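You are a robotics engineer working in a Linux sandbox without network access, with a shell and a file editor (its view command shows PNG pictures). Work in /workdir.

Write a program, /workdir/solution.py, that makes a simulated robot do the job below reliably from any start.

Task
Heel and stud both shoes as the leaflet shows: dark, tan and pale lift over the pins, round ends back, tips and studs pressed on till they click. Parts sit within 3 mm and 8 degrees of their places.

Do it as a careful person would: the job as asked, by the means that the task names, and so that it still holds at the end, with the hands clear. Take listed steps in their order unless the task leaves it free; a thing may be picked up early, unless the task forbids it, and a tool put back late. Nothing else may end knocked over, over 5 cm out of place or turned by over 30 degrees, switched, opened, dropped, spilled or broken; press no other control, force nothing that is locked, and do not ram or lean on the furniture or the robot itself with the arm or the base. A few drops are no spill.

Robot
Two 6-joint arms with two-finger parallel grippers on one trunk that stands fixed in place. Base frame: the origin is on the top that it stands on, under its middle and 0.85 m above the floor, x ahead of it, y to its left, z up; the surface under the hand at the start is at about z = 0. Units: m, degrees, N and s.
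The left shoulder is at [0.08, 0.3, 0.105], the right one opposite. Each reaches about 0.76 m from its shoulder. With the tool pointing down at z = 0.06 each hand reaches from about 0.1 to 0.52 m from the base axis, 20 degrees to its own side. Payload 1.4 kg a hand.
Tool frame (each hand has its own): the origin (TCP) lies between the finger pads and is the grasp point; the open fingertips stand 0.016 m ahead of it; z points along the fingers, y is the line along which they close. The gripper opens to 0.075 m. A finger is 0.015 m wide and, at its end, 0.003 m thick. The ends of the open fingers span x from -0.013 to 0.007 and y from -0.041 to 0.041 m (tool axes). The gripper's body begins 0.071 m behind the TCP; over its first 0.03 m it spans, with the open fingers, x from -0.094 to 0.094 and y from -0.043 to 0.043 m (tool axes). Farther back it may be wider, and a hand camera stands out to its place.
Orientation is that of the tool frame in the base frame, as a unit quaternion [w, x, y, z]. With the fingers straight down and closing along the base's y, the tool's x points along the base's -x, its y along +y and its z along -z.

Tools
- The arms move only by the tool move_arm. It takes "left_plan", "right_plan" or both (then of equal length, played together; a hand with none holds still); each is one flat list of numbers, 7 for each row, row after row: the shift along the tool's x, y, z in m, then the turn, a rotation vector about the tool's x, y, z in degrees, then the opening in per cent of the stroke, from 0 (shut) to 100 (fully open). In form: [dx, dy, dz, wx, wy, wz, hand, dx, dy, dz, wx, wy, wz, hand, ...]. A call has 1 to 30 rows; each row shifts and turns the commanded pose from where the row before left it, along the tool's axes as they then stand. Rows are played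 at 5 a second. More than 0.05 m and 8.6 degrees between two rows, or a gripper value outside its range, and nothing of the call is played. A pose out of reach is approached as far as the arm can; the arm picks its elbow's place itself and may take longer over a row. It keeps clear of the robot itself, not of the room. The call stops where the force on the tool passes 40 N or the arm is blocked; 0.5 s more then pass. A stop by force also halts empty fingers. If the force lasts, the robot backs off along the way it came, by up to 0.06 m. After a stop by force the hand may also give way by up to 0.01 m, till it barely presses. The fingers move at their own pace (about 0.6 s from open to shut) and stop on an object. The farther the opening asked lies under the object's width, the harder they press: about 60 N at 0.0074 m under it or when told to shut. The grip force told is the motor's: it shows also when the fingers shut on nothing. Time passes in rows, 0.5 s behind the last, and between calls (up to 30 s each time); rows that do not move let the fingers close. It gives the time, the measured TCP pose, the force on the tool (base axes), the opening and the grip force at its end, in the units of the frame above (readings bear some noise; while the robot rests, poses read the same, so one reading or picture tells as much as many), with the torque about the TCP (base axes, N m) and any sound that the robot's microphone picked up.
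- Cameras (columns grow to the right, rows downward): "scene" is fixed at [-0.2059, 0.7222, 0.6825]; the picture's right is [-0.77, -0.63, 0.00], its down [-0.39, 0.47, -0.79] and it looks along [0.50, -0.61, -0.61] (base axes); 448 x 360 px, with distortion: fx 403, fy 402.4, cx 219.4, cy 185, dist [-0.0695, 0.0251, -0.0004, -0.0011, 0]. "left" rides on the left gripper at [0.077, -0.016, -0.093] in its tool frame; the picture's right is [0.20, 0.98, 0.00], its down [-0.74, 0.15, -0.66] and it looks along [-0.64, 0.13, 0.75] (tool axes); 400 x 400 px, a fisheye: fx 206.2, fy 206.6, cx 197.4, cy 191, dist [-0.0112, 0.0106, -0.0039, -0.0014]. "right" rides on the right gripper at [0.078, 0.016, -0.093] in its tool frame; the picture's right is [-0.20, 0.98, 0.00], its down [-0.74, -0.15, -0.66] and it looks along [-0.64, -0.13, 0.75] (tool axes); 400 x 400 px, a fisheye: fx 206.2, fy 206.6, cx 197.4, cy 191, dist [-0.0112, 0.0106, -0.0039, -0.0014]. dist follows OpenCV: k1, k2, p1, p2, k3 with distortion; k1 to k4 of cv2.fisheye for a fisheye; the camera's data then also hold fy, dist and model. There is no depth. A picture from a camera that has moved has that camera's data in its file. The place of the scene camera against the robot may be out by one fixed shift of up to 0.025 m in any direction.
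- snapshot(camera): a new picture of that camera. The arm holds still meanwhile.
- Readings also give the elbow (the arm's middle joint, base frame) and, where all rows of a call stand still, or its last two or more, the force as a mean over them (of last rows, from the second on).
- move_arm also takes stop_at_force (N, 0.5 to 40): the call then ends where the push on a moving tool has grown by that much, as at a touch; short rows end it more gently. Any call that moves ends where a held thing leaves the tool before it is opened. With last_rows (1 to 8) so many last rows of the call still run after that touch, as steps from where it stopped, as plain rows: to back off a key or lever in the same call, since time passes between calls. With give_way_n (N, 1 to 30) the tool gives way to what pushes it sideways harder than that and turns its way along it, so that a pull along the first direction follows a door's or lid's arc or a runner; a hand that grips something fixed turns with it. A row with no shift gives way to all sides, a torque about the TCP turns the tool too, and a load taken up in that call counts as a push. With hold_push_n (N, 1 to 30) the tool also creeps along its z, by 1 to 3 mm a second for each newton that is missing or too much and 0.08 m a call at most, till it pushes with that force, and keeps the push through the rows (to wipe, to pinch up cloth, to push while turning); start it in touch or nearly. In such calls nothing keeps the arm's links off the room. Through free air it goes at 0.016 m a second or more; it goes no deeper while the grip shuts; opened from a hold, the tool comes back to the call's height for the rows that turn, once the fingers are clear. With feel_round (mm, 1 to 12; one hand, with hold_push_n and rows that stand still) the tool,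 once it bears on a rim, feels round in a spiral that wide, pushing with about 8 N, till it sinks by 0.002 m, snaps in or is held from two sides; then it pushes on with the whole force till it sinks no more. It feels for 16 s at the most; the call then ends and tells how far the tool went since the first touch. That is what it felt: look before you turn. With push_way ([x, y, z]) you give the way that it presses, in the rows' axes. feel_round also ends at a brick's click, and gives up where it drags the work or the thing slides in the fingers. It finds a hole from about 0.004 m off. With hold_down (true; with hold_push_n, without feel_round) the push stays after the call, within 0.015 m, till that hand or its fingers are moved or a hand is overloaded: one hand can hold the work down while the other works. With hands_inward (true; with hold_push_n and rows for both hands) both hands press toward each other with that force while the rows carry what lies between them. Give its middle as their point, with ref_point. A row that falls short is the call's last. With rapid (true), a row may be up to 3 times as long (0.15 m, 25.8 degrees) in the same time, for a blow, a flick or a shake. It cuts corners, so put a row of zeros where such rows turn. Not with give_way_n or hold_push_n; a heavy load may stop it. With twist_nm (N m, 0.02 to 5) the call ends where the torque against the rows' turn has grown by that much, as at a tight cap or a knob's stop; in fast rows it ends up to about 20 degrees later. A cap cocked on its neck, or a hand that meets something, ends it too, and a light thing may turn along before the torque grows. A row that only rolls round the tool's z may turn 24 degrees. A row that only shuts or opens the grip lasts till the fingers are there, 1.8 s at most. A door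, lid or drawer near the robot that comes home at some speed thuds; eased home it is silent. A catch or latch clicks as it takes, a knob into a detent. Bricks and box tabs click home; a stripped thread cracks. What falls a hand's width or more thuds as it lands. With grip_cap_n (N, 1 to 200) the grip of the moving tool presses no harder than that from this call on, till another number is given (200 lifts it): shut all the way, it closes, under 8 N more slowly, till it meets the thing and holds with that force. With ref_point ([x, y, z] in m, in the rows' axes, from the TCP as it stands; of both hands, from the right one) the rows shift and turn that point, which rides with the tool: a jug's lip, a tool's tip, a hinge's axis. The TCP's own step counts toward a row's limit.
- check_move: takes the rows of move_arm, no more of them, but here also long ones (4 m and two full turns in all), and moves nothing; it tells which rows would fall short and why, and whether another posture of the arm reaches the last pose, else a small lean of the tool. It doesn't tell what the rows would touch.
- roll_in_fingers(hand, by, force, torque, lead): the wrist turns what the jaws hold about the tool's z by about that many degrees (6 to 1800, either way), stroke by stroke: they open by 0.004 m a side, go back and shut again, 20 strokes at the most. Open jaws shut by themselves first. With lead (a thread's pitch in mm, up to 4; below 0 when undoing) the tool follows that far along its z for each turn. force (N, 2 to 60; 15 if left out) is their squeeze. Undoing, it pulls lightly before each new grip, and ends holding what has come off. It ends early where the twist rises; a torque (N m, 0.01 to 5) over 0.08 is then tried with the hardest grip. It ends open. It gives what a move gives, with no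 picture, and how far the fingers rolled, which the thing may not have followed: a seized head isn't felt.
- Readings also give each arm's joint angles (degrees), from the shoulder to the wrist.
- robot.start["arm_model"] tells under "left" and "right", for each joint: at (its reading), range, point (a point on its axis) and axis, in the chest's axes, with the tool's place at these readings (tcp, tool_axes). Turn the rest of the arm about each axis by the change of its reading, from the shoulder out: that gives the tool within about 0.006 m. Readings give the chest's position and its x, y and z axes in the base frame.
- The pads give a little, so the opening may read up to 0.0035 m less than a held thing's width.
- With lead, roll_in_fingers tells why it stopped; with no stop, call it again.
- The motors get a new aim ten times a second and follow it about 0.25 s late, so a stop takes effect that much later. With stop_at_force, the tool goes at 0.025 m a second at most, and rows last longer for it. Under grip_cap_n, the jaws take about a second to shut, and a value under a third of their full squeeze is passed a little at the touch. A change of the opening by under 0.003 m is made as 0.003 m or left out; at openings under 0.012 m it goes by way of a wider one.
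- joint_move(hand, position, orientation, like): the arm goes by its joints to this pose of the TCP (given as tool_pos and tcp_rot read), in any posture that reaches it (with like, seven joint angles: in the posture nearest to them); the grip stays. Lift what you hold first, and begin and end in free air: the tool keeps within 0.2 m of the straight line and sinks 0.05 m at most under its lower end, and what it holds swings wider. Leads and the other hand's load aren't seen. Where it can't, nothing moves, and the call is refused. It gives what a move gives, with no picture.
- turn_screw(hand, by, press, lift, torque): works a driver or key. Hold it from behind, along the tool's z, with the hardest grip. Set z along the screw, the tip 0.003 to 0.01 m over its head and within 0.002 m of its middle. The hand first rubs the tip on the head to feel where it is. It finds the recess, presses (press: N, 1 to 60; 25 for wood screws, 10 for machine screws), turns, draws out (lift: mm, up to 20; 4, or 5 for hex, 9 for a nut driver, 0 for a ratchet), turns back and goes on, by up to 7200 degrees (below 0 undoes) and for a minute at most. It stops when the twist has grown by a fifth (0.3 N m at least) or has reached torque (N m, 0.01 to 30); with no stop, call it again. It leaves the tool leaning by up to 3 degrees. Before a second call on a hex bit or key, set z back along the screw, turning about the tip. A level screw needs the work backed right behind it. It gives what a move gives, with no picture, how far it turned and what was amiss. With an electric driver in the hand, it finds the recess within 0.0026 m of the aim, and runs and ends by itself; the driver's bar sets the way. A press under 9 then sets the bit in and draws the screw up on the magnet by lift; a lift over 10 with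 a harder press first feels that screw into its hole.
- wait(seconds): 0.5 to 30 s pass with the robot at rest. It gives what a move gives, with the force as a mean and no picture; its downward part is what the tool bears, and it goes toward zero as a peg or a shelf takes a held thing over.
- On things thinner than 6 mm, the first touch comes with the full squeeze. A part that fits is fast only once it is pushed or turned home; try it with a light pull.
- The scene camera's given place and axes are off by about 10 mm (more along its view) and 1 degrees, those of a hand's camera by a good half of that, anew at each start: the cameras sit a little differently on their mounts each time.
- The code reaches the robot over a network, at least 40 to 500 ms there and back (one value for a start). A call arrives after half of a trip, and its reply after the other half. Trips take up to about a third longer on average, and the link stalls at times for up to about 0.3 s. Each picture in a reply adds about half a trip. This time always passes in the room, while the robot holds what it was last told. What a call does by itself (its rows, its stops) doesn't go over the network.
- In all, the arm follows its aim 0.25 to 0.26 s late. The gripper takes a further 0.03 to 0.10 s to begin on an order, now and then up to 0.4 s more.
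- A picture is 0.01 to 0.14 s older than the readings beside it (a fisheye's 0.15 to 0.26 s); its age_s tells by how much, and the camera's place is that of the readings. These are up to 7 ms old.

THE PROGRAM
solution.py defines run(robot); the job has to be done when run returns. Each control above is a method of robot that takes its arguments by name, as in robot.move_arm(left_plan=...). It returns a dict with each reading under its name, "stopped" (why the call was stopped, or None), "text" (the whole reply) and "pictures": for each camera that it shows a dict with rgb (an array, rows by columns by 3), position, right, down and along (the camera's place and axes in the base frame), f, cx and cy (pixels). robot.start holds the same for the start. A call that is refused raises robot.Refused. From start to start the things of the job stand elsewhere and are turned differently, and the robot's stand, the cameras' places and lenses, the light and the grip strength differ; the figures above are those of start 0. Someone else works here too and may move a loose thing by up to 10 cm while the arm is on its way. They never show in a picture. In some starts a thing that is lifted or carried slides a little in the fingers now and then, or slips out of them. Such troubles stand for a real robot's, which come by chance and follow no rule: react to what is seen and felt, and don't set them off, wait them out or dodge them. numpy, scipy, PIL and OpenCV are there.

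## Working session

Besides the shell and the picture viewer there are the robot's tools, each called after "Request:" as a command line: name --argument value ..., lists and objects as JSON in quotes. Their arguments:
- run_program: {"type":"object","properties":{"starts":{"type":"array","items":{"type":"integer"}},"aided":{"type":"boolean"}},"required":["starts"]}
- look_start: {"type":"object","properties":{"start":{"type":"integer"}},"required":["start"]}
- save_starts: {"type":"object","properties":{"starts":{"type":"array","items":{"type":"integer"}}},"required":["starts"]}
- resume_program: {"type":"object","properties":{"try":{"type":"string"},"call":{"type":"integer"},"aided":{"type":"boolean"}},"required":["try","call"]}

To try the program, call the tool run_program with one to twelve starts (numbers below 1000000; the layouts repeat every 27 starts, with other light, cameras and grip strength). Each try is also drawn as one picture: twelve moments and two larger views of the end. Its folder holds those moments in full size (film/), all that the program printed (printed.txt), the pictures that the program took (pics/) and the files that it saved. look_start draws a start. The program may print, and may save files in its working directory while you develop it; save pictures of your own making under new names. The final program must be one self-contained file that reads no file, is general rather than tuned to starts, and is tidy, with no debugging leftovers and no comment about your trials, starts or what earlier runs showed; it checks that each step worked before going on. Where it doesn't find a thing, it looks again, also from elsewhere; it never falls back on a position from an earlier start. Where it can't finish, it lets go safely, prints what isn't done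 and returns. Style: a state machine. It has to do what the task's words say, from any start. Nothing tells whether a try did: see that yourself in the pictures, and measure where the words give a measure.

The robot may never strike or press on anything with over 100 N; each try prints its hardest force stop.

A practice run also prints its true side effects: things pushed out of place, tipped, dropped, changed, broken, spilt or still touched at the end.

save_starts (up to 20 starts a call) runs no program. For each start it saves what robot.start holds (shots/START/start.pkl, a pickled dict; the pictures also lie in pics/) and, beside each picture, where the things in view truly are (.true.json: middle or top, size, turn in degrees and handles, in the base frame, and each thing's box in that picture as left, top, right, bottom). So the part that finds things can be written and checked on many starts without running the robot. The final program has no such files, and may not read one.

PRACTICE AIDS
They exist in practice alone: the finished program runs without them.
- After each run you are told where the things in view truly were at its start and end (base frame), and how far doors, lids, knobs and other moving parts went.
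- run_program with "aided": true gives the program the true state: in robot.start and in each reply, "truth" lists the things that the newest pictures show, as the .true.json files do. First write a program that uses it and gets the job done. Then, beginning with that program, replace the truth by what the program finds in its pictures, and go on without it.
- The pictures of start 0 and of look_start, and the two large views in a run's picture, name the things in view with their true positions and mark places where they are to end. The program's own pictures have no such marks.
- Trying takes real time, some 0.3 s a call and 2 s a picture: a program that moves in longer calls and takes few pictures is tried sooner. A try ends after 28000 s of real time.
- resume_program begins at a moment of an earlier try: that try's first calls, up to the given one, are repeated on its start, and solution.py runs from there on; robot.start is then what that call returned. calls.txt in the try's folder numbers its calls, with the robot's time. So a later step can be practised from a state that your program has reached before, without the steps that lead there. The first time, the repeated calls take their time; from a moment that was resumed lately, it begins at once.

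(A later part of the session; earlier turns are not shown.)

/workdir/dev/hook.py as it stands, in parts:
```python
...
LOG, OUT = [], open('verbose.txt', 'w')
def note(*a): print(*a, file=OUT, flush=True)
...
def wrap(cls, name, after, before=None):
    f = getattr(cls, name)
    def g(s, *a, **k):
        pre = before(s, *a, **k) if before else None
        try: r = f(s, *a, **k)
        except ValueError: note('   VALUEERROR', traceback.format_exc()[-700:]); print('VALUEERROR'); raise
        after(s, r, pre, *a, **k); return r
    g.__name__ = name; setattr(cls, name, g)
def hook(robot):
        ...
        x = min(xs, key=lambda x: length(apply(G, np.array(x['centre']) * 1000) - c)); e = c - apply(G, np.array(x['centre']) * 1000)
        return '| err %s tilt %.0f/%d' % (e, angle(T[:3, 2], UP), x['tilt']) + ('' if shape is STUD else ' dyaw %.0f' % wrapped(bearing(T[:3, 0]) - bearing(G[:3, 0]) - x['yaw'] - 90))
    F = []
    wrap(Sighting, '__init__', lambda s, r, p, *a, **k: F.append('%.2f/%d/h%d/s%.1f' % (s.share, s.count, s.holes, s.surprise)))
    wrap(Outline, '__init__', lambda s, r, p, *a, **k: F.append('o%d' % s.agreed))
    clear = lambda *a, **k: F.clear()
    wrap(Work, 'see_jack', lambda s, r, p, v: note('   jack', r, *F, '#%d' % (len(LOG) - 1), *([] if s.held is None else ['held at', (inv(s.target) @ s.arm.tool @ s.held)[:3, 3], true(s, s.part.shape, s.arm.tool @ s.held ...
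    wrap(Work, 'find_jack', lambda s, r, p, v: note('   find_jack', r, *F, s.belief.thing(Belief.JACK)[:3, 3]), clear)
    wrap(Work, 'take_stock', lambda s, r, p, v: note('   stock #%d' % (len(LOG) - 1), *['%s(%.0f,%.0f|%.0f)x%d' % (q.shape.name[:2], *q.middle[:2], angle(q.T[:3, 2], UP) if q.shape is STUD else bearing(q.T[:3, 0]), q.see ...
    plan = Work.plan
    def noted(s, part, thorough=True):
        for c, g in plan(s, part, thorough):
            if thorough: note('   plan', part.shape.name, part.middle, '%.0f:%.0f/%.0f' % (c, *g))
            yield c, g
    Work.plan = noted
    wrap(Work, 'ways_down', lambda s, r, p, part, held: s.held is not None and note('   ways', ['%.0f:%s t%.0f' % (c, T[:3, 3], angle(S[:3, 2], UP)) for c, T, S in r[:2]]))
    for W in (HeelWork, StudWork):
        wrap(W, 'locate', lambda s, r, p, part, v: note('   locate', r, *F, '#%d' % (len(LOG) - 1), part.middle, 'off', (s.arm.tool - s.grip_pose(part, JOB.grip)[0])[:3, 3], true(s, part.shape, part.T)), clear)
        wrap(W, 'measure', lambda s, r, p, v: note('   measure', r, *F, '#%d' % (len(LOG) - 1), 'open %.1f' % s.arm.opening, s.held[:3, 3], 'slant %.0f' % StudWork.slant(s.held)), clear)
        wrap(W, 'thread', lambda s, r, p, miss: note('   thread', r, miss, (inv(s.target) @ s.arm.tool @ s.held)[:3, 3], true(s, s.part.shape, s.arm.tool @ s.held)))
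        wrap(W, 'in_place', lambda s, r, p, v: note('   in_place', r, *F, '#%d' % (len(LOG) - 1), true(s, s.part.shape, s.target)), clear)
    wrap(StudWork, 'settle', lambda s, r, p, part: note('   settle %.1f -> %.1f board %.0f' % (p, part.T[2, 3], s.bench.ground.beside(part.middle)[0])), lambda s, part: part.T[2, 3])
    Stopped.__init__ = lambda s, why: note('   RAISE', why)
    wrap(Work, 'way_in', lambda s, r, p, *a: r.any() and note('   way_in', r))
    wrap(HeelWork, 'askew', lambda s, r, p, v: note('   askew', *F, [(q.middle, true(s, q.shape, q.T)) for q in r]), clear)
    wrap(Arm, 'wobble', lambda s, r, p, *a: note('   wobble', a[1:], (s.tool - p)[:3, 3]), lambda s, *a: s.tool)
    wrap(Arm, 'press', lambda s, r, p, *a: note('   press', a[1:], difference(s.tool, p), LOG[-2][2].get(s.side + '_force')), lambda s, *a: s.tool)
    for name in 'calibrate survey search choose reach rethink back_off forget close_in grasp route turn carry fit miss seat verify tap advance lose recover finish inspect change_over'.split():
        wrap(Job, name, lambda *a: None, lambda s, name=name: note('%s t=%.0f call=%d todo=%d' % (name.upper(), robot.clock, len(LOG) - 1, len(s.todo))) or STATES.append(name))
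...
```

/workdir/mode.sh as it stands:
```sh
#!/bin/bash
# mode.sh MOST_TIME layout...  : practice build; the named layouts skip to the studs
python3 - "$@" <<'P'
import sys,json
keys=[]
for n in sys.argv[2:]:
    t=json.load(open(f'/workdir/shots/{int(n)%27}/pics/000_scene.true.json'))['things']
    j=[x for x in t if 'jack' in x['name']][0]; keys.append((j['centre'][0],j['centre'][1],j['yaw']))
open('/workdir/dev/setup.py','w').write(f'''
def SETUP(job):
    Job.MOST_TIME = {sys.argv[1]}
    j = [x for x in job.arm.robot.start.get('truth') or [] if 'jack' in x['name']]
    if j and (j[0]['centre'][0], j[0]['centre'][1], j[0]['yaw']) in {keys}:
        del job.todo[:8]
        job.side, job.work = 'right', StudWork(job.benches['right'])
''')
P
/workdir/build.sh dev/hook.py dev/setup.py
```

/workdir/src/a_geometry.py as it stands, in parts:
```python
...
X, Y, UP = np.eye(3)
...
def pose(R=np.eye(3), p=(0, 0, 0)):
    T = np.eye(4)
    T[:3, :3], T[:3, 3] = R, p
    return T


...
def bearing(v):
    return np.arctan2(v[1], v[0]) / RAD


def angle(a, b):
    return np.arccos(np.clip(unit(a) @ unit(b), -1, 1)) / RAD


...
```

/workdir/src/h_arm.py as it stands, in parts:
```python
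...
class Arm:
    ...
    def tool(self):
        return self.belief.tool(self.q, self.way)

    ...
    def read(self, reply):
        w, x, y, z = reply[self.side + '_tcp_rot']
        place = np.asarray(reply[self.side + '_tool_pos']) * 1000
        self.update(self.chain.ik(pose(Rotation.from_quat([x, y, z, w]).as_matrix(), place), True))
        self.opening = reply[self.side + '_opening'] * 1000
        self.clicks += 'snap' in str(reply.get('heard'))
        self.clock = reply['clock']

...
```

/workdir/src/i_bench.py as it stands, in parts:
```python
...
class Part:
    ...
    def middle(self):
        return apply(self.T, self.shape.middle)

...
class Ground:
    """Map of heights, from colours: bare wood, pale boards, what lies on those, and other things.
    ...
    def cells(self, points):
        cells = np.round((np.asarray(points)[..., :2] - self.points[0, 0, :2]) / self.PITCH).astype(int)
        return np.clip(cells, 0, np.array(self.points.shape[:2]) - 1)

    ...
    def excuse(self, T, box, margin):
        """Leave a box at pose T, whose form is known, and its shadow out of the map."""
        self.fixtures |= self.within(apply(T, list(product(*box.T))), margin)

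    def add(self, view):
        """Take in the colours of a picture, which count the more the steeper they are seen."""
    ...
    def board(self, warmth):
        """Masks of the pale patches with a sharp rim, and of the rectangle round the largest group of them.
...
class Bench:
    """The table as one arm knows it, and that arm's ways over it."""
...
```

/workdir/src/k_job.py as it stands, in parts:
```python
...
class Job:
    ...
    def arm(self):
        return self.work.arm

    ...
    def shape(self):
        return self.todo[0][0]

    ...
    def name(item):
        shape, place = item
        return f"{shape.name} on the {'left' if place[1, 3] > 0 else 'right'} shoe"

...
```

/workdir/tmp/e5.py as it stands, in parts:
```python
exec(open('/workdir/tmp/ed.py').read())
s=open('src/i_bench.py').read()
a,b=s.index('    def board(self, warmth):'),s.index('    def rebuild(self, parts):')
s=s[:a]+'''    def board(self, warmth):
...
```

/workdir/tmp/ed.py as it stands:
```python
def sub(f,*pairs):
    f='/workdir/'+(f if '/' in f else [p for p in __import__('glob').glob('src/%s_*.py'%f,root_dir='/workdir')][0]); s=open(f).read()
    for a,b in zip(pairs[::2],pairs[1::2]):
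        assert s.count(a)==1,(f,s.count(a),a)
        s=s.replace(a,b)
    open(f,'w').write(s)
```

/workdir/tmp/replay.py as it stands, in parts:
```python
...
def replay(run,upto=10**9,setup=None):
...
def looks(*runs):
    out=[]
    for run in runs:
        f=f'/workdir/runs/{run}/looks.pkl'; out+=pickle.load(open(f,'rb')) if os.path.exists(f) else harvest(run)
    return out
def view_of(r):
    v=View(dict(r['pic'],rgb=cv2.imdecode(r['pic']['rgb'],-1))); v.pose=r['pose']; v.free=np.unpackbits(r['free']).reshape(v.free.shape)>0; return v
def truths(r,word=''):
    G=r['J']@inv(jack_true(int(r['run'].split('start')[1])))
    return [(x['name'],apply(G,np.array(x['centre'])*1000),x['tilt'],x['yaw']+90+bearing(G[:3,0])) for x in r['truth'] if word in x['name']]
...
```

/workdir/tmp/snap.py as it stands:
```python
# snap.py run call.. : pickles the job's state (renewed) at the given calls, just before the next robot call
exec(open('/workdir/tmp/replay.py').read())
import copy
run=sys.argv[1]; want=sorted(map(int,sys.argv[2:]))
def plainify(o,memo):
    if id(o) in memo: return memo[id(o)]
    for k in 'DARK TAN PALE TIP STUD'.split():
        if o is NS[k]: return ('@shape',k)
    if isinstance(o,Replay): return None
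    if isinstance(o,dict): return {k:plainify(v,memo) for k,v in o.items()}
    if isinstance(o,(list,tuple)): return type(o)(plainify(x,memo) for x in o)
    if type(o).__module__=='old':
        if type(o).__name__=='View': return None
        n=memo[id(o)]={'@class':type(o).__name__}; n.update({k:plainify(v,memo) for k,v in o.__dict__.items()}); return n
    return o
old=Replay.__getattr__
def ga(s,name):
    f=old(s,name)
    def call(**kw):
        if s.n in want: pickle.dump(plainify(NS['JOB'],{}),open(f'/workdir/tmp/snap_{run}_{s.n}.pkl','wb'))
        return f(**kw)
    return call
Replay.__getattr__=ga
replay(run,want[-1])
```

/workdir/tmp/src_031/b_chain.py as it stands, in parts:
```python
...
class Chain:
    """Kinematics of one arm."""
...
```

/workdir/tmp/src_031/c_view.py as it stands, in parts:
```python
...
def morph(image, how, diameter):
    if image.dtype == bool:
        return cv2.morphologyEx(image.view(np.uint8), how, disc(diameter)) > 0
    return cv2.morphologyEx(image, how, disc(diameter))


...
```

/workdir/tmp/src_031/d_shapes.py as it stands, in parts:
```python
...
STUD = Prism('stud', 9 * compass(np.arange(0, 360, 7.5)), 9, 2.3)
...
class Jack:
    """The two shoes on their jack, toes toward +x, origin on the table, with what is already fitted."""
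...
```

```bash
cd /workdir && cat > tmp/t_map5.py <<'P'
exec(open('/workdir/tmp/replay.py').read())
ims=[]
for run in ('023_start7','024_start15','024_start32','028_start4','030_start67'):
    side='right'; R=looks(run); rs=[r for r in R if r['side']==side]; k=next(i for i,r in enumerate(rs) if r['state']=='reach'); ch=Chain(side)
    g=Ground([p*[1,s] for p in (ch.base[:2],np.array([395,295.])) for s in (1,-1)]); g.excuse(rs[k]['J'],Jack.BASE,28); g.excuse(pose(),Bench.PLATE*[1,ch.sign,1],15)
    for r in rs[:k]: g.add(view_of(r))
    g.corners+=[t[1][:2] for r in rs[:k] for t in truths(dict(r,J=rs[k]['J']),'sole stud') if t[1][2]<40 and 0<t[1][1]*ch.sign<440]
    w=g.warmth/(g.weight+1e-9); pale,board=g.board(w)
    c=g.cells([[170,-300],[350,-240]]); print(run,' '.join('%d'%v for v in 100*np.median(w[c[0,0]:c[1,0]:2,c[0,1]:c[1,1]],1)))
    im=cv2.applyColorMap(np.clip(w/0.7*255,0,255).astype(np.uint8),cv2.COLORMAP_JET); im[g.weight<0.02]//=3; im[g.weight==0]=0
    im[pale^morph(pale,cv2.MORPH_ERODE,3)]=255; im[board^morph(board,cv2.MORPH_ERODE,3)]=(255,0,255)
    im=im[::-1,::-1][180:320]; ims.append(cv2.resize(im[:,445:585],None,fx=2,fy=2,interpolation=0))
cv2.imwrite('tmp/a.png',np.hstack(ims))
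P
python3 tmp/t_map5.py
```

```text
023_start7 40 41 40 20 19 19 19 19 26 50 55 56 55 55 53 51 49 41 26 19 18 18 18 18 33 34 39 52 51 51 45 42 40 37 33 25 30 30 28 28 32 42 41 41 41
024_start15 11 11 12 12 19 40 49 49 48 47 46 45 42 29 15 11 11 11 11 11 11 12 25 45 42 44 47 46 33 42 41 35 32 31 30 29 32 33 23 21 20 19 19 34 39
024_start32 43 42 42 42 23 19 19 19 20 25 50 55 57 57 56 55 53 50 40 26 19 19 19 19 31 33 32 40 54 53 53 54 54 43 38 35 26 21 22 33 31 33 45 43 42
028_start4 48 48 46 45 48 34 23 23 23 24 29 43 60 61 61 60 59 58 56 47 36 24 23 22 22 23 23 25 26 38 43 40 41 59 55 52 51 48 42 39 38 38 37 43 42
030_start67 45 36 22 21 21 22 23 39 57 60 60 59 58 56 54 50 33 23 21 21 21 21 21 22 26 47 43 42 51 57 58 58 57 53 43 39 36 21 23 29 30 30 31 50 49
```

View /workdir/tmp/a.png

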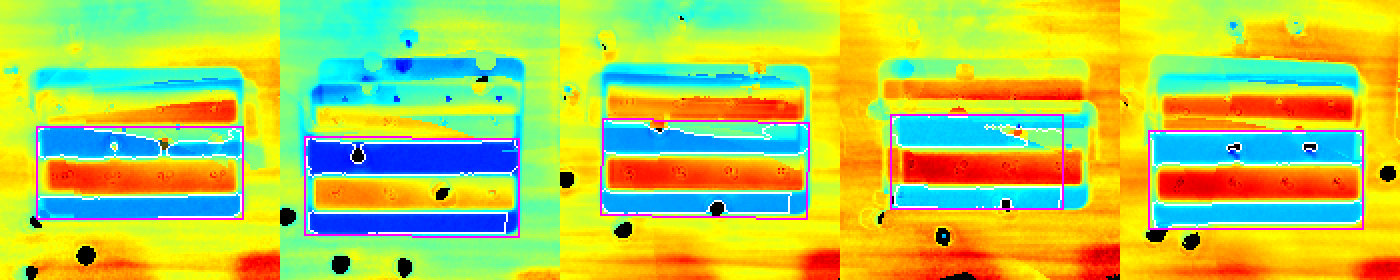

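```bash
cd /workdir && python3 - <<'P'
exec(open('/workdir/tmp/ed.py').read())
sub('dev/hook.py',"    wrap(Work, 'way_in'","""    wrap(Bench, 'way_to', lambda s, r, p, T, *a, **k: (r is None or time.process_time() - p > 1.5) and note('   WAY', r and len(r), 'cpu %.1f' % (time.process_time() - p), s.arm.tool[:3, 3], T[:3, 3]), lambda *a, **k: time.process_time())
    wrap(Bench, 'park', lambda s, r, p, *a, **k: note('   PARK', s.arm.tool[:3, 3]))
    wrap(Arm, 'passes', lambda s, r, p, path: r or note('   NOPASS', LOG[-1][2]['text'][:130]))
    wrap(Work, 'way_in'""", "'%s(%.0f,%.0f|%.0f)x%d' % (q.shape.name[:2], *q.middle[:2], angle(q.T[:3, 2], UP) if q.shape is STUD else bearing(q.T[:3, 0]), q.seen)", "'%s(%.0f,%.0f|%.0f)x%d%s' % (q.shape.name[:2], *q.middle[:2], angle(q.T[:3, 2], UP) if q.shape is STUD else bearing(q.T[:3, 0]), q.seen, '?' * (not q.plain) + '^' * (not q.low))")
P
./mode.sh 2800 && python3 tmp/dry.py 0 | tail -1 | cut -c1-200; awk 'length>120{print FILENAME": "FNR": "length}' src/*.py
```

```text
real 4 robot 43 cpu 5 {}
```

Request:
run_program --starts '[83,85,100,91,95,84,104,99,110,114,118,115]' --aided true

```text
start 83: the program ran to its end; ended at 1188 s after 977 calls; force stops 0; side effects: none; picture: runs/032_start83/film.png
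truly, at the start (base frame, m): shoe jack middle [0.278, 0.057, 0.07], turned -87.0 degrees; dark heel lift middle [0.174, 0.373, 0.005], turned -152.0 degrees; tan heel lift middle [0.361, 0.363, 0.013], turned -90.0 degrees; pale heel lift middle [0.446, 0.363, 0.013], turned -90.0 degrees; dark heel lift middle [0.36, 0.268, 0.013], turned -90.0 degrees; tan heel lift middle [0.445, 0.268, 0.013], turned -90.0 degrees; pale heel lift middle [0.278, 0.268, 0.013], turned -90.0 degrees; rubber heel tip middle [0.317, 0.458, 0.013], turned -90.0 degrees; sole stud middle [0.201, -0.213, 0.008], turned -152.0 degrees; sole stud middle [0.303, -0.252, 0.017], turned -89.0 degrees; sole stud middle [0.303, -0.208, 0.017], turned 94.0 degrees; sole stud middle [0.42, -0.327, 0.008], turned 107.0 degrees; rubber heel tip middle [0.407, 0.458, 0.013], turned -90.0 degrees; sole stud middle [0.407, -0.356, 0.008], turned -153.0 degrees; sole stud middle [0.218, -0.15, 0.008], turned 126.0 degrees; sole stud middle [0.317, -0.41, 0.01], turned -7.0 degrees
truly, at the end (base frame, m): shoe jack middle [0.278, 0.056, 0.07], turned -87.0 degrees; dark heel lift middle [0.194, -0.047, 0.11], turned -87.0 degrees; tan heel lift middle [0.196, -0.047, 0.12], turned -87.0 degrees; pale heel lift middle [0.196, -0.048, 0.13], turned -87.0 degrees; rubber heel tip middle [0.197, -0.047, 0.14], turned -88.0 degrees; sole stud middle [0.298, 0.136, 0.137], turned 90.0 degrees; sole stud middle [0.348, -0.022, 0.137], turned -6.0 degrees; sole stud middle [0.34, 0.141, 0.137], turned 106.0 degrees; sole stud middle [0.349, -0.059, 0.137], turned 179.0 degrees; sole stud middle [0.296, 0.178, 0.137], turned 64.0 degrees; stud board middle [0.304, -0.273, 0.009], turned -90.0 degrees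; heel board middle [0.36, 0.363, 0.004], turned -90.0 degrees; eyelet press ram middle [0.37, -0.48, 0.109], slid to -0.0 (shut 0.0, open 0.022); eyelet press lever middle [0.345, -0.48, 0.299], turned to -0.0 degrees (shut 0.0, open 50.0); ball of yarn middle [0.28, 0.58, 0.03], turned 90.0 degrees; shoe leaflet middle [0.6, 0.258, 0.133], turned -90.0 degrees
truly, parts that move: eyelet press ram slides from 0 (shut) to 22 (open) mm: -0 at the start, -0 to -0 on the way, -0 at the end; eyelet press lever turns from 0 (shut) to 50 (open) degrees: -0 at the start, -0 to -0 on the way, -0 at the end
Both shoes are heeled and studded.
real 2144 robot 1188 cpu 179 {'rethink': 5, 'back_off': 1, 'grasp': 28, 'turn': 12, 'fit': 17, 'tap': 7, 'change_over': 1}

start 85: the program ran to its end; ended at 1408 s after 985 calls; force stops 0; side effects: none; picture: runs/032_start85/film.png
truly, at the start (base frame, m): shoe jack middle [0.231, 0.053, 0.07], turned -91.0 degrees; dark heel lift middle [0.175, 0.343, 0.011], turned 165.0 degrees; tan heel lift middle [0.311, 0.363, 0.013], turned -90.0 degrees; pale heel lift middle [0.402, 0.34, 0.013], turned -5.0 degrees; dark heel lift middle [0.31, 0.268, 0.013], turned -90.0 degrees; tan heel lift middle [0.394, 0.268, 0.013], turned -90.0 degrees; pale heel lift middle [0.228, 0.268, 0.013], turned -90.0 degrees; rubber heel tip middle [0.19, 0.462, 0.013], turned 92.0 degrees; sole stud middle [0.19, -0.173, 0.017], turned 80.0 degrees; sole stud middle [0.152, -0.229, 0.008], turned 28.0 degrees; sole stud middle [0.358, -0.199, 0.008], turned -30.0 degrees; rubber heel tip middle [0.357, 0.458, 0.013], turned -90.0 degrees; sole stud middle [0.277, -0.152, 0.009], turned -177.0 degrees; sole stud middle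 [0.169, -0.157, 0.008], turned -168.0 degrees; sole stud middle [0.313, -0.252, 0.015], turned -12.0 degrees; sole stud middle [0.257, -0.303, 0.017], turned -94.0 degrees
truly, at the end (base frame, m): shoe jack middle [0.231, 0.052, 0.07], turned -91.0 degrees; dark heel lift middle [0.141, -0.046, 0.11], turned -91.0 degrees; tan heel lift middle [0.141, -0.046, 0.12], turned -91.0 degrees; pale heel lift middle [0.146, 0.154, 0.13], turned -89.0 degrees; dark heel lift middle [0.144, 0.154, 0.11], turned -90.0 degrees; tan heel lift middle [0.145, 0.154, 0.12], turned -89.0 degrees; pale heel lift middle [0.142, -0.046, 0.13], turned -91.0 degrees; rubber heel tip middle [0.147, 0.154, 0.14], turned -91.0 degrees; sole stud middle [0.257, 0.131, 0.137], turned -19.0 degrees; sole stud middle [0.253, -0.069, 0.137], turned 18.0 degrees; sole stud middle [0.254, -0.027, 0.137], turned 114.0 degrees; sole stud middle [0.299, 0.169, 0.137], turned 16.0 degrees; rubber heel tip middle [0.144, -0.046, 0.14], turned -91.0 degrees; sole stud middle [0.295, -0.067, 0.137], turned 177.0 degrees; sole stud middle [0.299, 0.133, 0.137], turned -103.0 degrees; sole stud middle [0.296, -0.031, 0.137], turned 91.0 degrees
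truly, parts that move: label printer print button slides from 0 (shut) to 2 (open) mm: -0 at the start, -0 to -0 on the way, -0 at the end; label printer power switch turns from -7 (shut) to 7 (open) degrees: -7 at the start, -7 to -7 on the way, -7 at the end
Both shoes are heeled and studded.
real 2332 robot 1408 cpu 185 {'rethink': 1, 'back_off': 3, 'grasp': 30, 'turn': 14, 'fit': 16, 'tap': 6, 'change_over': 1}

start 100: the program ran to its end; ended at 1096 s after 961 calls; force stops 1, the hardest at 40 N; side effects: none; picture: runs/032_start100/film.png
truly, at the start (base frame, m): shoe jack middle [0.285, 0.058, 0.07], turned -90.0 degrees; dark heel lift middle [0.184, 0.291, 0.005], turned 131.0 degrees; tan heel lift middle [0.244, 0.471, 0.013], turned -73.0 degrees; pale heel lift middle [0.446, 0.394, 0.013], turned -34.0 degrees; dark heel lift middle [0.359, 0.268, 0.013], turned -90.0 degrees; tan heel lift middle [0.442, 0.287, 0.013], turned 78.0 degrees; pale heel lift middle [0.284, 0.25, 0.013], turned -3.0 degrees; rubber heel tip middle [0.282, 0.359, 0.013], turned -15.0 degrees; sole stud middle [0.188, -0.16, 0.008], turned -99.0 degrees; sole stud middle [0.209, -0.217, 0.008], turned 38.0 degrees; sole stud middle [0.285, -0.197, 0.015], turned 90.0 degrees; sole stud middle [0.37, -0.218, 0.016], turned -66.0 degrees; rubber heel tip middle [0.356, 0.394, 0.013], turned 173.0 degrees; sole stud middle [0.419, -0.154, 0.008], turned 120.0 degrees; sole stud middle [0.401, -0.3, 0.008], turned 25.0 degrees; sole stud middle [0.426, -0.365, 0.008], turned 19.0 degrees
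truly, at the end (base frame, m): shoe jack middle [0.285, 0.058, 0.07], turned -90.0 degrees; dark heel lift middle [0.196, 0.158, 0.11], turned -90.0 degrees; tan heel lift middle [0.198, -0.043, 0.12], turned -90.0 degrees; pale heel lift middle [0.198, 0.158, 0.13], turned -89.0 degrees; dark heel lift middle [0.197, -0.042, 0.11], turned -90.0 degrees; tan heel lift middle [0.197, 0.158, 0.12], turned -89.0 degrees; pale heel lift middle [0.199, -0.043, 0.13], turned -89.0 degrees; rubber heel tip middle [0.199, 0.158, 0.14], turned -89.0 degrees; sole stud middle [0.309, -0.021, 0.137], turned 111.0 degrees; sole stud middle [0.351, -0.024, 0.137], turned 4.0 degrees; sole stud middle [0.351, -0.06, 0.137], turned 114.0 degrees; rubber heel tip middle [0.199, -0.042, 0.14], turned -90.0 degrees; sole stud middle [0.351, 0.176, 0.137], turned 160.0 degrees; sole stud middle [0.309, 0.179, 0.137], turned 92.0 degrees; sole stud middle [0.309, -0.063, 0.137], turned 25.0 degrees; stud board middle [0.297, -0.26, 0.009], turned -90.0 degrees
truly, parts that move: eyelet press ram slides from 0 (shut) to 22 (open) mm: -0 at the start, -0 to -0 on the way, -0 at the end
Both shoes are heeled and studded.
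real 2032 robot 1096 cpu 149 {'rethink': 2, 'back_off': 4, 'forget': 1, 'grasp': 25, 'turn': 9, 'fit': 18, 'tap': 5, 'lose': 1, 'recover': 2, 'change_over': 1}

start 91: the program ran to its end; ended at 1128 s after 904 calls; force stops 0; side effects: none; picture: runs/032_start91/film.png
truly, at the start (base frame, m): shoe jack middle [0.232, 0.044, 0.07], turned -89.0 degrees; dark heel lift middle [0.195, 0.372, 0.013], turned -58.0 degrees; tan heel lift middle [0.31, 0.363, 0.013], turned -90.0 degrees; pale heel lift middle [0.395, 0.363, 0.013], turned -90.0 degrees; dark heel lift middle [0.309, 0.268, 0.013], turned -90.0 degrees; tan heel lift middle [0.389, 0.29, 0.013], turned -176.0 degrees; pale heel lift middle [0.228, 0.268, 0.013], turned -90.0 degrees; rubber heel tip middle [0.193, 0.472, 0.013], turned 173.0 degrees; sole stud middle [0.172, -0.169, 0.008], turned -126.0 degrees; sole stud middle [0.265, -0.278, 0.016], turned -50.0 degrees; sole stud middle [0.328, -0.25, 0.016], turned 28.0 degrees; rubber heel tip middle [0.37, 0.473, 0.013], turned 55.0 degrees; sole stud middle [0.379, -0.387, 0.008], turned 31.0 degrees; sole stud middle [0.295, -0.138, 0.008], turned -95.0 degrees; sole stud middle [0.364, -0.175, 0.008], turned 102.0 degrees; sole stud middle [0.315, -0.409, 0.01], turned 180.0 degrees
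truly, at the end (base frame, m): shoe jack middle [0.231, 0.044, 0.07], turned -89.0 degrees; dark heel lift middle [0.145, -0.058, 0.11], turned -88.0 degrees; tan heel lift middle [0.142, 0.141, 0.12], turned -88.0 degrees; pale heel lift middle [0.147, -0.059, 0.13], turned -89.0 degrees; dark heel lift middle [0.14, 0.142, 0.11], turned -88.0 degrees; tan heel lift middle [0.146, -0.059, 0.12], turned -89.0 degrees; pale heel lift middle [0.143, 0.142, 0.13], turned -89.0 degrees; rubber heel tip middle [0.148, -0.058, 0.14], turned -89.0 degrees; sole stud middle [0.254, 0.123, 0.137], turned -161.0 degrees; sole stud middle [0.299, -0.037, 0.137], turned -180.0 degrees; sole stud middle [0.296, 0.127, 0.137], turned 18.0 degrees; sole stud middle [0.295, 0.163, 0.137], turned 74.0 degrees; rubber heel tip middle [0.144, 0.142, 0.14], turned -89.0 degrees; sole stud middle [0.253, 0.165, 0.137], turned 116.0 degrees; sole stud middle [0.257, -0.035, 0.137], turned 65.0 degrees; heel board middle [0.31, 0.363, 0.004], turned -90.0 degrees
truly, parts that move: label printer print button slides from 0 (shut) to 2 (open) mm: -0 at the start, -0 to -0 on the way, -0 at the end; eyelet press ram slides from 0 (shut) to 22 (open) mm: -0 at the start, -0 to -0 on the way, -0 at the end; parcel scale tare button slides from 0 (shut) to 2 (open) mm: -0 at the start, -0 to -0 on the way, -0 at the end; label printer power switch turns from -7 (shut) to 7 (open) degrees: -7 at the start, -7 to -7 on the way, -7 at the end; eyelet press lever turns from 0 (shut) to 50 (open) degrees: -0 at the start, -0 to -0 on the way, -0 at the end
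Both shoes are heeled and studded.
real 2008 robot 1128 cpu 169 {'search': 5, 'rethink': 2, 'back_off': 4, 'forget': 1, 'grasp': 28, 'turn': 12, 'fit': 16, 'tap': 3, 'change_over': 1}

start 95: the program ran to its end; ended at 903 s after 751 calls; force stops 0; side effects: none; picture: runs/032_start95/film.png
truly, at the start (base frame, m): shoe jack middle [0.229, 0.043, 0.07], turned -89.0 degrees; dark heel lift middle [0.187, 0.406, 0.013], turned 125.0 degrees; tan heel lift middle [0.299, 0.347, 0.013], turned -68.0 degrees; pale heel lift middle [0.184, 0.488, 0.013], turned -95.0 degrees; dark heel lift middle [0.305, 0.264, 0.013], turned -91.0 degrees; tan heel lift middle [0.39, 0.262, 0.013], turned -91.0 degrees; pale heel lift middle [0.212, 0.246, 0.013], turned 38.0 degrees; rubber heel tip middle [0.267, 0.455, 0.012], turned -91.0 degrees; sole stud middle [0.161, -0.282, 0.008], turned 11.0 degrees; sole stud middle [0.259, -0.296, 0.016], turned 83.0 degrees; sole stud middle [0.152, -0.199, 0.008], turned 42.0 degrees; sole stud middle [0.351, -0.246, 0.009], turned 89.0 degrees; rubber heel tip middle [0.34, 0.439, 0.013], turned 101.0 degrees; sole stud middle [0.366, -0.146, 0.008], turned 17.0 degrees; sole stud middle [0.259, -0.405, 0.008], turned 126.0 degrees; sole stud middle [0.35, -0.377, 0.008], turned -116.0 degrees
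truly, at the end (base frame, m): shoe jack middle [0.229, 0.043, 0.07], turned -89.0 degrees; dark heel lift middle [0.143, -0.059, 0.11], turned -88.0 degrees; pale heel lift middle [0.144, -0.058, 0.13], turned -89.0 degrees; tan heel lift middle [0.143, -0.059, 0.12], turned -89.0 degrees; rubber heel tip middle [0.145, -0.059, 0.14], turned -89.0 degrees; sole stud middle [0.25, 0.165, 0.137], turned 169.0 degrees; sole stud middle [0.293, 0.127, 0.137], turned -120.0 degrees; sole stud middle [0.292, 0.163, 0.137], turned -35.0 degrees; sole stud middle [0.251, 0.123, 0.137], turned -57.0 degrees; heel board middle [0.308, 0.359, 0.004], turned -91.0 degrees; stud board middle [0.262, -0.271, 0.009], turned -90.0 degrees; eyelet press ram middle [0.32, -0.48, 0.109], slid to -0.0 (shut 0.0, open 0.022); eyelet press lever middle [0.295, -0.48, 0.299], turned to -0.0 degrees (shut 0.0, open 50.0); shoe leaflet middle [0.55, 0.258, 0.133], turned -90.0 degrees; label printer power switch middle [0.54, -0.21, 0.073], turned to -7.0 degrees (shut -7.0, open 7.0); ball of yarn middle [0.23, 0.58, 0.03], turned 90.0 degrees
truly, parts that move: eyelet press ram slides from 0 (shut) to 22 (open) mm: -0 at the start, -0 to -0 on the way, -0 at the end; work table third drawer slides from 0 (shut) to 296 (open) mm: 0 at the start, 0 to 0 on the way, 0 at the end; label printer power switch turns from -7 (shut) to 7 (open) degrees: -7 at the start, -7 to -7 on the way, -7 at the end; parcel scale tare button slides from 0 (shut) to 2 (open) mm: -0 at the start, -0 to -0 on the way, -0 at the end; eyelet press lever turns from 0 (shut) to 50 (open) degrees: -0 at the start, -0 to -0 on the way, -0 at the end
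Both shoes are heeled and studded.
real 1653 robot 903 cpu 121 {'rethink': 2, 'grasp': 24, 'turn': 8, 'fit': 16, 'tap': 3, 'change_over': 1}

start 84: the program ran to its end; ended at 1003 s after 746 calls; force stops 0; side effects: none; picture: runs/032_start84/film.png
truly, at the start (base frame, m): shoe jack middle [0.235, 0.058, 0.07], turned -90.0 degrees; dark heel lift middle [0.15, 0.358, 0.009], turned -165.0 degrees; tan heel lift middle [0.308, 0.369, 0.013], turned -92.0 degrees; pale heel lift middle [0.389, 0.383, 0.013], turned -64.0 degrees; dark heel lift middle [0.303, 0.274, 0.013], turned -92.0 degrees; tan heel lift middle [0.388, 0.271, 0.013], turned -92.0 degrees; pale heel lift middle [0.227, 0.258, 0.013], turned 103.0 degrees; sole stud middle [0.221, -0.153, 0.008], turned -109.0 degrees; sole stud middle [0.157, -0.198, 0.008], turned 151.0 degrees; sole stud middle [0.26, -0.191, 0.016], turned -154.0 degrees; sole stud middle [0.22, -0.133, 0.008], turned 87.0 degrees; rubber heel tip middle [0.307, 0.466, 0.013], turned 60.0 degrees; sole stud middle [0.372, -0.153, 0.008], turned -114.0 degrees; sole stud middle [0.342, -0.328, 0.008], turned -68.0 degrees; sole stud middle [0.25, -0.353, 0.016], turned 111.0 degrees; sole stud middle [0.35, -0.244, 0.008], turned 30.0 degrees
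truly, at the end (base frame, m): shoe jack middle [0.235, 0.058, 0.07], turned -90.0 degrees; dark heel lift middle [0.146, -0.042, 0.11], turned -90.0 degrees; tan heel lift middle [0.147, -0.042, 0.12], turned -90.0 degrees; pale heel lift middle [0.148, 0.158, 0.13], turned -90.0 degrees; dark heel lift middle [0.147, 0.158, 0.11], turned -90.0 degrees; tan heel lift middle [0.147, 0.158, 0.12], turned -90.0 degrees; pale heel lift middle [0.148, -0.042, 0.13], turned -90.0 degrees; rubber heel tip middle [0.149, -0.042, 0.14], turned -89.0 degrees; sole stud middle [0.259, -0.063, 0.137], turned 24.0 degrees; sole stud middle [0.301, -0.06, 0.137], turned -67.0 degrees; sole stud middle [0.301, 0.176, 0.137], turned -121.0 degrees; sole stud middle [0.301, -0.024, 0.137], turned 80.0 degrees; rubber heel tip middle [0.149, 0.158, 0.14], turned -90.0 degrees; sole stud middle [0.259, 0.179, 0.137], turned -77.0 degrees; sole stud middle [0.301, 0.14, 0.137], turned -2.0 degrees; sole stud middle [0.259, -0.021, 0.137], turned -177.0 degrees
Both shoes are heeled and studded.
real 1755 robot 1002 cpu 119 {'grasp': 23, 'turn': 7, 'fit': 16, 'tap': 2, 'recover': 1, 'change_over': 1}

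start 104: the program ran to its end; ended at 1340 s after 844 calls; force stops 0; side effects: none; picture: runs/032_start104/film.png
truly, at the start (base frame, m): shoe jack middle [0.235, 0.058, 0.07], turned -90.0 degrees; dark heel lift middle [0.192, 0.399, 0.013], turned -2.0 degrees; tan heel lift middle [0.311, 0.363, 0.013], turned -90.0 degrees; pale heel lift middle [0.395, 0.363, 0.013], turned -90.0 degrees; dark heel lift middle [0.309, 0.268, 0.013], turned -90.0 degrees; tan heel lift middle [0.394, 0.268, 0.013], turned -90.0 degrees; pale heel lift middle [0.228, 0.268, 0.013], turned -90.0 degrees; rubber heel tip middle [0.281, 0.433, 0.013], turned -12.0 degrees; sole stud middle [0.254, -0.266, 0.016], turned -26.0 degrees; sole stud middle [0.189, -0.277, 0.017], turned -94.0 degrees; sole stud middle [0.369, -0.396, 0.008], turned -48.0 degrees; rubber heel tip middle [0.357, 0.458, 0.013], turned -90.0 degrees; sole stud middle [0.159, -0.408, 0.008], turned 80.0 degrees; sole stud middle [0.362, -0.283, 0.008], turned -34.0 degrees; sole stud middle [0.357, -0.221, 0.008], turned 60.0 degrees; label printer print button middle [0.54, -0.305, 0.07], slid to -0.0 (shut 0.0, open 0.002)
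truly, at the end (base frame, m): shoe jack middle [0.235, 0.058, 0.07], turned -90.0 degrees; dark heel lift middle [0.146, -0.042, 0.11], turned -90.0 degrees; tan heel lift middle [0.147, -0.042, 0.12], turned -90.0 degrees; pale heel lift middle [0.149, 0.158, 0.13], turned -90.0 degrees; dark heel lift middle [0.146, 0.158, 0.11], turned -91.0 degrees; tan heel lift middle [0.147, 0.158, 0.12], turned -90.0 degrees; pale heel lift middle [0.149, -0.042, 0.13], turned -89.0 degrees; rubber heel tip middle [0.149, 0.158, 0.14], turned -90.0 degrees; sole stud middle [0.301, -0.024, 0.137], turned 54.0 degrees; sole stud middle [0.259, 0.179, 0.137], turned 58.0 degrees; sole stud middle [0.259, -0.063, 0.137], turned 135.0 degrees; sole stud middle [0.301, -0.06, 0.137], turned -1.0 degrees; rubber heel tip middle [0.149, -0.042, 0.14], turned -90.0 degrees; sole stud middle [0.301, 0.14, 0.137], turned 38.0 degrees; sole stud middle [0.259, 0.137, 0.137], turned -54.0 degrees; sole stud middle [0.259, -0.021, 0.137], turned -10.0 degrees
truly, parts that move: label printer print button slides from 0 (shut) to 2 (open) mm: -0 at the start, -0 to -0 on the way, -0 at the end; label printer power switch turns from -7 (shut) to 7 (open) degrees: -7 at the start, -7 to -7 on the way, -7 at the end; eyelet press ram slides from 0 (shut) to 22 (open) mm: -0 at the start, -0 to -0 on the way, -0 at the end
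Both shoes are heeled and studded.
real 2230 robot 1340 cpu 142 {'rethink': 5, 'forget': 1, 'grasp': 24, 'turn': 8, 'fit': 18, 'tap': 4, 'change_over': 1}

start 99: the program ran to its end; ended at 1137 s after 876 calls; force stops 0; side effects: none; picture: runs/032_start99/film.png
truly, at the start (base frame, m): shoe jack middle [0.235, 0.058, 0.07], turned -90.0 degrees; dark heel lift middle [0.189, 0.35, 0.013], turned 32.0 degrees; tan heel lift middle [0.223, 0.25, 0.013], turned -80.0 degrees; pale heel lift middle [0.395, 0.363, 0.013], turned -90.0 degrees; dark heel lift middle [0.308, 0.282, 0.013], turned 0.0 degrees; tan heel lift middle [0.39, 0.288, 0.013], turned -177.0 degrees; pale heel lift middle [0.242, 0.469, 0.013], turned -100.0 degrees; rubber heel tip middle [0.134, 0.239, 0.005], turned 176.0 degrees; sole stud middle [0.161, -0.148, 0.008], turned 144.0 degrees; sole stud middle [0.151, -0.215, 0.008], turned -59.0 degrees; sole stud middle [0.354, -0.316, 0.008], turned 107.0 degrees; rubber heel tip middle [0.329, 0.466, 0.013], turned 179.0 degrees; sole stud middle [0.385, -0.367, 0.008], turned 37.0 degrees; sole stud middle [0.369, -0.233, 0.008], turned -173.0 degrees; sole stud middle [0.318, -0.156, 0.008], turned -133.0 degrees; sole stud middle [0.262, -0.158, 0.008], turned 21.0 degrees
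truly, at the end (base frame, m): shoe jack middle [0.235, 0.058, 0.07], turned -90.0 degrees; dark heel lift middle [0.147, -0.042, 0.11], turned -90.0 degrees; tan heel lift middle [0.147, -0.042, 0.12], turned -89.0 degrees; pale heel lift middle [0.149, 0.158, 0.13], turned -90.0 degrees; dark heel lift middle [0.146, 0.158, 0.11], turned -90.0 degrees; tan heel lift middle [0.148, 0.158, 0.12], turned -89.0 degrees; pale heel lift middle [0.149, -0.042, 0.13], turned -90.0 degrees; rubber heel tip middle [0.149, -0.042, 0.14], turned -90.0 degrees; sole stud middle [0.259, -0.021, 0.137], turned -7.0 degrees; sole stud middle [0.259, -0.063, 0.137], turned 115.0 degrees; sole stud middle [0.301, -0.06, 0.137], turned 19.0 degrees; sole stud middle [0.301, 0.176, 0.137], turned 177.0 degrees; rubber heel tip middle [0.149, 0.158, 0.14], turned -90.0 degrees; sole stud middle [0.301, 0.14, 0.137], turned 117.0 degrees; sole stud middle [0.259, 0.137, 0.137], turned -114.0 degrees; sole stud middle [0.259, 0.179, 0.137], turned -96.0 degrees
Both shoes are heeled and studded.
real 1941 robot 1137 cpu 149 {'rethink': 1, 'grasp': 30, 'turn': 14, 'fit': 17, 'tap': 1, 'change_over': 1}

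start 110: the program ran to its end; ended at 1416 s after 972 calls; force stops 0; side effects: none; picture: runs/032_start110/film.png
truly, at the start (base frame, m): shoe jack middle [0.278, 0.057, 0.07], turned -87.0 degrees; dark heel lift middle [0.174, 0.373, 0.005], turned -152.0 degrees; tan heel lift middle [0.361, 0.363, 0.013], turned -90.0 degrees; pale heel lift middle [0.446, 0.363, 0.013], turned -90.0 degrees; dark heel lift middle [0.36, 0.268, 0.013], turned -90.0 degrees; tan heel lift middle [0.445, 0.268, 0.013], turned -90.0 degrees; pale heel lift middle [0.278, 0.268, 0.013], turned -90.0 degrees; rubber heel tip middle [0.317, 0.458, 0.013], turned -90.0 degrees; sole stud middle [0.303, -0.252, 0.017], turned -89.0 degrees; sole stud middle [0.303, -0.208, 0.017], turned 94.0 degrees; sole stud middle [0.42, -0.327, 0.008], turned 107.0 degrees; rubber heel tip middle [0.407, 0.458, 0.013], turned -90.0 degrees; sole stud middle [0.407, -0.356, 0.008], turned -153.0 degrees; sole stud middle [0.218, -0.15, 0.008], turned 126.0 degrees; sole stud middle [0.317, -0.41, 0.01], turned -7.0 degrees; sole stud middle [0.381, -0.404, 0.008], turned -106.0 degrees
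truly, at the end (base frame, m): shoe jack middle [0.278, 0.056, 0.07], turned -87.0 degrees; dark heel lift middle [0.194, -0.047, 0.11], turned -87.0 degrees; tan heel lift middle [0.196, -0.047, 0.12], turned -87.0 degrees; pale heel lift middle [0.187, 0.152, 0.13], turned -87.0 degrees; dark heel lift middle [0.185, 0.152, 0.11], turned -87.0 degrees; tan heel lift middle [0.186, 0.152, 0.12], turned -86.0 degrees; pale heel lift middle [0.196, -0.048, 0.13], turned -87.0 degrees; rubber heel tip middle [0.197, -0.047, 0.14], turned -87.0 degrees; sole stud middle [0.348, -0.022, 0.137], turned -125.0 degrees; sole stud middle [0.298, 0.136, 0.137], turned -65.0 degrees; sole stud middle [0.349, -0.058, 0.137], turned 158.0 degrees; sole stud middle [0.339, 0.177, 0.137], turned 169.0 degrees; rubber heel tip middle [0.188, 0.152, 0.14], turned -88.0 degrees; sole stud middle [0.306, -0.021, 0.137], turned 113.0 degrees; sole stud middle [0.34, 0.141, 0.137], turned 116.0 degrees; sole stud middle [0.308, -0.063, 0.137], turned -48.0 degrees
truly, parts that move: eyelet press ram slides from 0 (shut) to 22 (open) mm: -0 at the start, -0 to -0 on the way, -0 at the end
Both shoes are heeled and studded.
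real 2431 robot 1416 cpu 155 {'rethink': 6, 'back_off': 1, 'grasp': 28, 'turn': 12, 'fit': 16, 'tap': 8, 'change_over': 1}

start 114: the program ran to its end; ended at 1321 s after 922 calls; force stops 0; side effects: none; picture: runs/032_start114/film.png
truly, at the start (base frame, m): shoe jack middle [0.279, 0.045, 0.07], turned -92.0 degrees; dark heel lift middle [0.239, 0.28, 0.013], turned -144.0 degrees; tan heel lift middle [0.36, 0.363, 0.013], turned -90.0 degrees; pale heel lift middle [0.445, 0.363, 0.013], turned -90.0 degrees; dark heel lift middle [0.359, 0.268, 0.013], turned -90.0 degrees; tan heel lift middle [0.444, 0.268, 0.013], turned -90.0 degrees; pale heel lift middle [0.235, 0.471, 0.013], turned 140.0 degrees; rubber heel tip middle [0.317, 0.458, 0.013], turned -90.0 degrees; sole stud middle [0.27, -0.247, 0.02], turned -90.0 degrees; sole stud middle [0.301, -0.278, 0.016], turned 89.0 degrees; sole stud middle [0.408, -0.373, 0.008], turned 126.0 degrees; rubber heel tip middle [0.415, 0.453, 0.013], turned 4.0 degrees; sole stud middle [0.315, -0.41, 0.008], turned 153.0 degrees; sole stud middle [0.396, -0.322, 0.008], turned 62.0 degrees; sole stud middle [0.357, -0.405, 0.008], turned 21.0 degrees; sole stud middle [0.376, -0.154, 0.008], turned -42.0 degrees
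truly, at the end (base frame, m): shoe jack middle [0.279, 0.045, 0.07], turned -92.0 degrees; dark heel lift middle [0.186, -0.051, 0.11], turned -91.0 degrees; tan heel lift middle [0.187, -0.052, 0.12], turned -92.0 degrees; pale heel lift middle [0.188, -0.052, 0.13], turned -93.0 degrees; dark heel lift middle [0.194, 0.149, 0.11], turned -92.0 degrees; tan heel lift middle [0.195, 0.148, 0.12], turned -92.0 degrees; pale heel lift middle [0.196, 0.148, 0.13], turned -92.0 degrees; rubber heel tip middle [0.189, -0.052, 0.14], turned -91.0 degrees; sole stud middle [0.3, -0.035, 0.137], turned -138.0 degrees; sole stud middle [0.306, 0.123, 0.137], turned -44.0 degrees; sole stud middle [0.35, 0.16, 0.137], turned 139.0 degrees; sole stud middle [0.34, -0.076, 0.137], turned 0.0 degrees; rubber heel tip middle [0.197, 0.148, 0.14], turned -92.0 degrees; sole stud middle [0.298, -0.077, 0.137], turned 178.0 degrees; sole stud middle [0.308, 0.165, 0.137], turned 130.0 degrees; sole stud middle [0.342, -0.04, 0.137], turned 144.0 degrees
Both shoes are heeled and studded.
real 2345 robot 1320 cpu 127 {'rethink': 1, 'grasp': 25, 'turn': 9, 'fit': 20, 'tap': 6, 'change_over': 1}

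start 118: the program ran to its end; ended at 1273 s after 1040 calls; force stops 0; side effects: none; picture: runs/032_start118/film.png
truly, at the start (base frame, m): shoe jack middle [0.232, 0.044, 0.07], turned -89.0 degrees; dark heel lift middle [0.195, 0.372, 0.013], turned -58.0 degrees; tan heel lift middle [0.31, 0.363, 0.013], turned -90.0 degrees; pale heel lift middle [0.395, 0.363, 0.013], turned -90.0 degrees; dark heel lift middle [0.309, 0.268, 0.013], turned -90.0 degrees; tan heel lift middle [0.389, 0.29, 0.013], turned -176.0 degrees; pale heel lift middle [0.228, 0.268, 0.013], turned -90.0 degrees; rubber heel tip middle [0.193, 0.472, 0.013], turned 173.0 degrees; sole stud middle [0.161, -0.274, 0.008], turned -76.0 degrees; sole stud middle [0.172, -0.169, 0.008], turned -126.0 degrees; sole stud middle [0.265, -0.278, 0.016], turned -50.0 degrees; sole stud middle [0.328, -0.25, 0.016], turned 28.0 degrees; rubber heel tip middle [0.37, 0.473, 0.013], turned 55.0 degrees; sole stud middle [0.379, -0.387, 0.008], turned 31.0 degrees; sole stud middle [0.295, -0.138, 0.008], turned -95.0 degrees; sole stud middle [0.364, -0.175, 0.008], turned 102.0 degrees
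truly, at the end (base frame, m): shoe jack middle [0.231, 0.044, 0.07], turned -89.0 degrees; pale heel lift middle [0.147, -0.058, 0.13], turned -89.0 degrees; dark heel lift middle [0.145, -0.058, 0.11], turned -89.0 degrees; tan heel lift middle [0.146, -0.058, 0.12], turned -88.0 degrees; rubber heel tip middle [0.148, -0.058, 0.14], turned -88.0 degrees; sole stud middle [0.299, -0.037, 0.137], turned -179.0 degrees; sole stud middle [0.257, -0.035, 0.137], turned -173.0 degrees; sole stud middle [0.254, 0.123, 0.137], turned 23.0 degrees; sole stud middle [0.3, -0.073, 0.137], turned -54.0 degrees; sole stud middle [0.258, -0.077, 0.137], turned -175.0 degrees; heel board middle [0.31, 0.363, 0.004], turned -90.0 degrees; stud board middle [0.255, -0.272, 0.009], turned -90.0 degrees; eyelet press ram middle [0.32, -0.48, 0.109], slid to -0.0 (shut 0.0, open 0.022); eyelet press lever middle [0.295, -0.48, 0.299], turned to -0.0 degrees (shut 0.0, open 50.0); label printer print button middle [0.54, -0.305, 0.07], slid to -0.0 (shut 0.0, open 0.002); shoe leaflet middle [0.55, 0.258, 0.133], turned -90.0 degrees
truly, parts that move: eyelet press ram slides from 0 (shut) to 22 (open) mm: -0 at the start, -0 to -0 on the way, -0 at the end; parcel scale tare button slides from 0 (shut) to 2 (open) mm: -0 at the start, -0 to -0 on the way, -0 at the end; label printer power switch turns from -7 (shut) to 7 (open) degrees: -7 at the start, -7 to -7 on the way, -7 at the end; eyelet press lever turns from 0 (shut) to 50 (open) degrees: -0 at the start, -0 to -0 on the way, -0 at the end; label printer print button slides from 0 (shut) to 2 (open) mm: -0 at the start, -0 to -0 on the way, -0 at the end
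Both shoes are heeled and studded.
real 2232 robot 1273 cpu 181 {'search': 16, 'back_off': 14, 'grasp': 24, 'turn': 8, 'fit': 21, 'tap': 6, 'change_over': 1}

start 115: the program ran to its end; ended at 2651 s after 1735 calls; force stops 0; side effects: none; picture: runs/032_start115/film.png
truly, at the start (base frame, m): shoe jack middle [0.235, 0.058, 0.07], turned -90.0 degrees; dark heel lift middle [0.186, 0.453, 0.013], turned 168.0 degrees; tan heel lift middle [0.247, 0.362, 0.013], turned 123.0 degrees; pale heel lift middle [0.399, 0.348, 0.013], turned 123.0 degrees; dark heel lift middle [0.309, 0.268, 0.013], turned -90.0 degrees; tan heel lift middle [0.394, 0.268, 0.013], turned -90.0 degrees; pale heel lift middle [0.228, 0.268, 0.013], turned -90.0 degrees; rubber heel tip middle [0.267, 0.458, 0.013], turned -90.0 degrees; sole stud middle [0.176, -0.162, 0.008], turned 99.0 degrees; sole stud middle [0.252, -0.297, 0.016], turned 167.0 degrees; sole stud middle [0.254, -0.248, 0.016], turned -172.0 degrees; sole stud middle [0.144, -0.215, 0.008], turned 83.0 degrees; rubber heel tip middle [0.368, 0.462, 0.013], turned 70.0 degrees; sole stud middle [0.325, -0.149, 0.008], turned 168.0 degrees; sole stud middle [0.249, -0.349, 0.016], turned -137.0 degrees; sole stud middle [0.126, -0.155, 0.008], turned -67.0 degrees
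truly, at the end (base frame, m): shoe jack middle [0.235, 0.058, 0.07], turned -90.0 degrees; dark heel lift middle [0.146, -0.042, 0.11], turned -90.0 degrees; tan heel lift middle [0.148, -0.042, 0.12], turned -90.0 degrees; pale heel lift middle [0.149, -0.042, 0.13], turned -90.0 degrees; dark heel lift middle [0.147, 0.158, 0.11], turned -91.0 degrees; tan heel lift middle [0.147, 0.158, 0.12], turned -90.0 degrees; pale heel lift middle [0.149, 0.158, 0.13], turned -91.0 degrees; rubber heel tip middle [0.149, -0.042, 0.14], turned -90.0 degrees; sole stud middle [0.259, -0.021, 0.137], turned -6.0 degrees; sole stud middle [0.301, -0.06, 0.137], turned -3.0 degrees; sole stud middle [0.301, 0.176, 0.137], turned -93.0 degrees; sole stud middle [0.301, -0.024, 0.137], turned 169.0 degrees; rubber heel tip middle [0.149, 0.158, 0.14], turned -91.0 degrees; sole stud middle [0.259, 0.137, 0.137], turned 170.0 degrees; sole stud middle [0.301, 0.14, 0.137], turned -93.0 degrees; sole stud middle [0.243, 0.163, 0.142], turned 102.0 degrees
truly, parts that move: label printer print button slides from 0 (shut) to 2 (open) mm: -0 at the start, -0 to -0 on the way, -0 at the end; eyelet press ram slides from 0 (shut) to 22 (open) mm: -0 at the start, -0 to -0 on the way, -0 at the end; parcel scale tare button slides from 0 (shut) to 2 (open) mm: -0 at the start, -0 to -0 on the way, -0 at the end; label printer power switch turns from -7 (shut) to 7 (open) degrees: -7 at the start, -7 to -7 on the way, -7 at the end
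Not done: stud on the right shoe
real 4243 robot 2651 cpu 388 {'search': 51, 'rethink': 8, 'back_off': 11, 'forget': 1, 'grasp': 43, 'turn': 18, 'fit': 30, 'tap': 7, 'recover': 1, 'change_over': 3}
```

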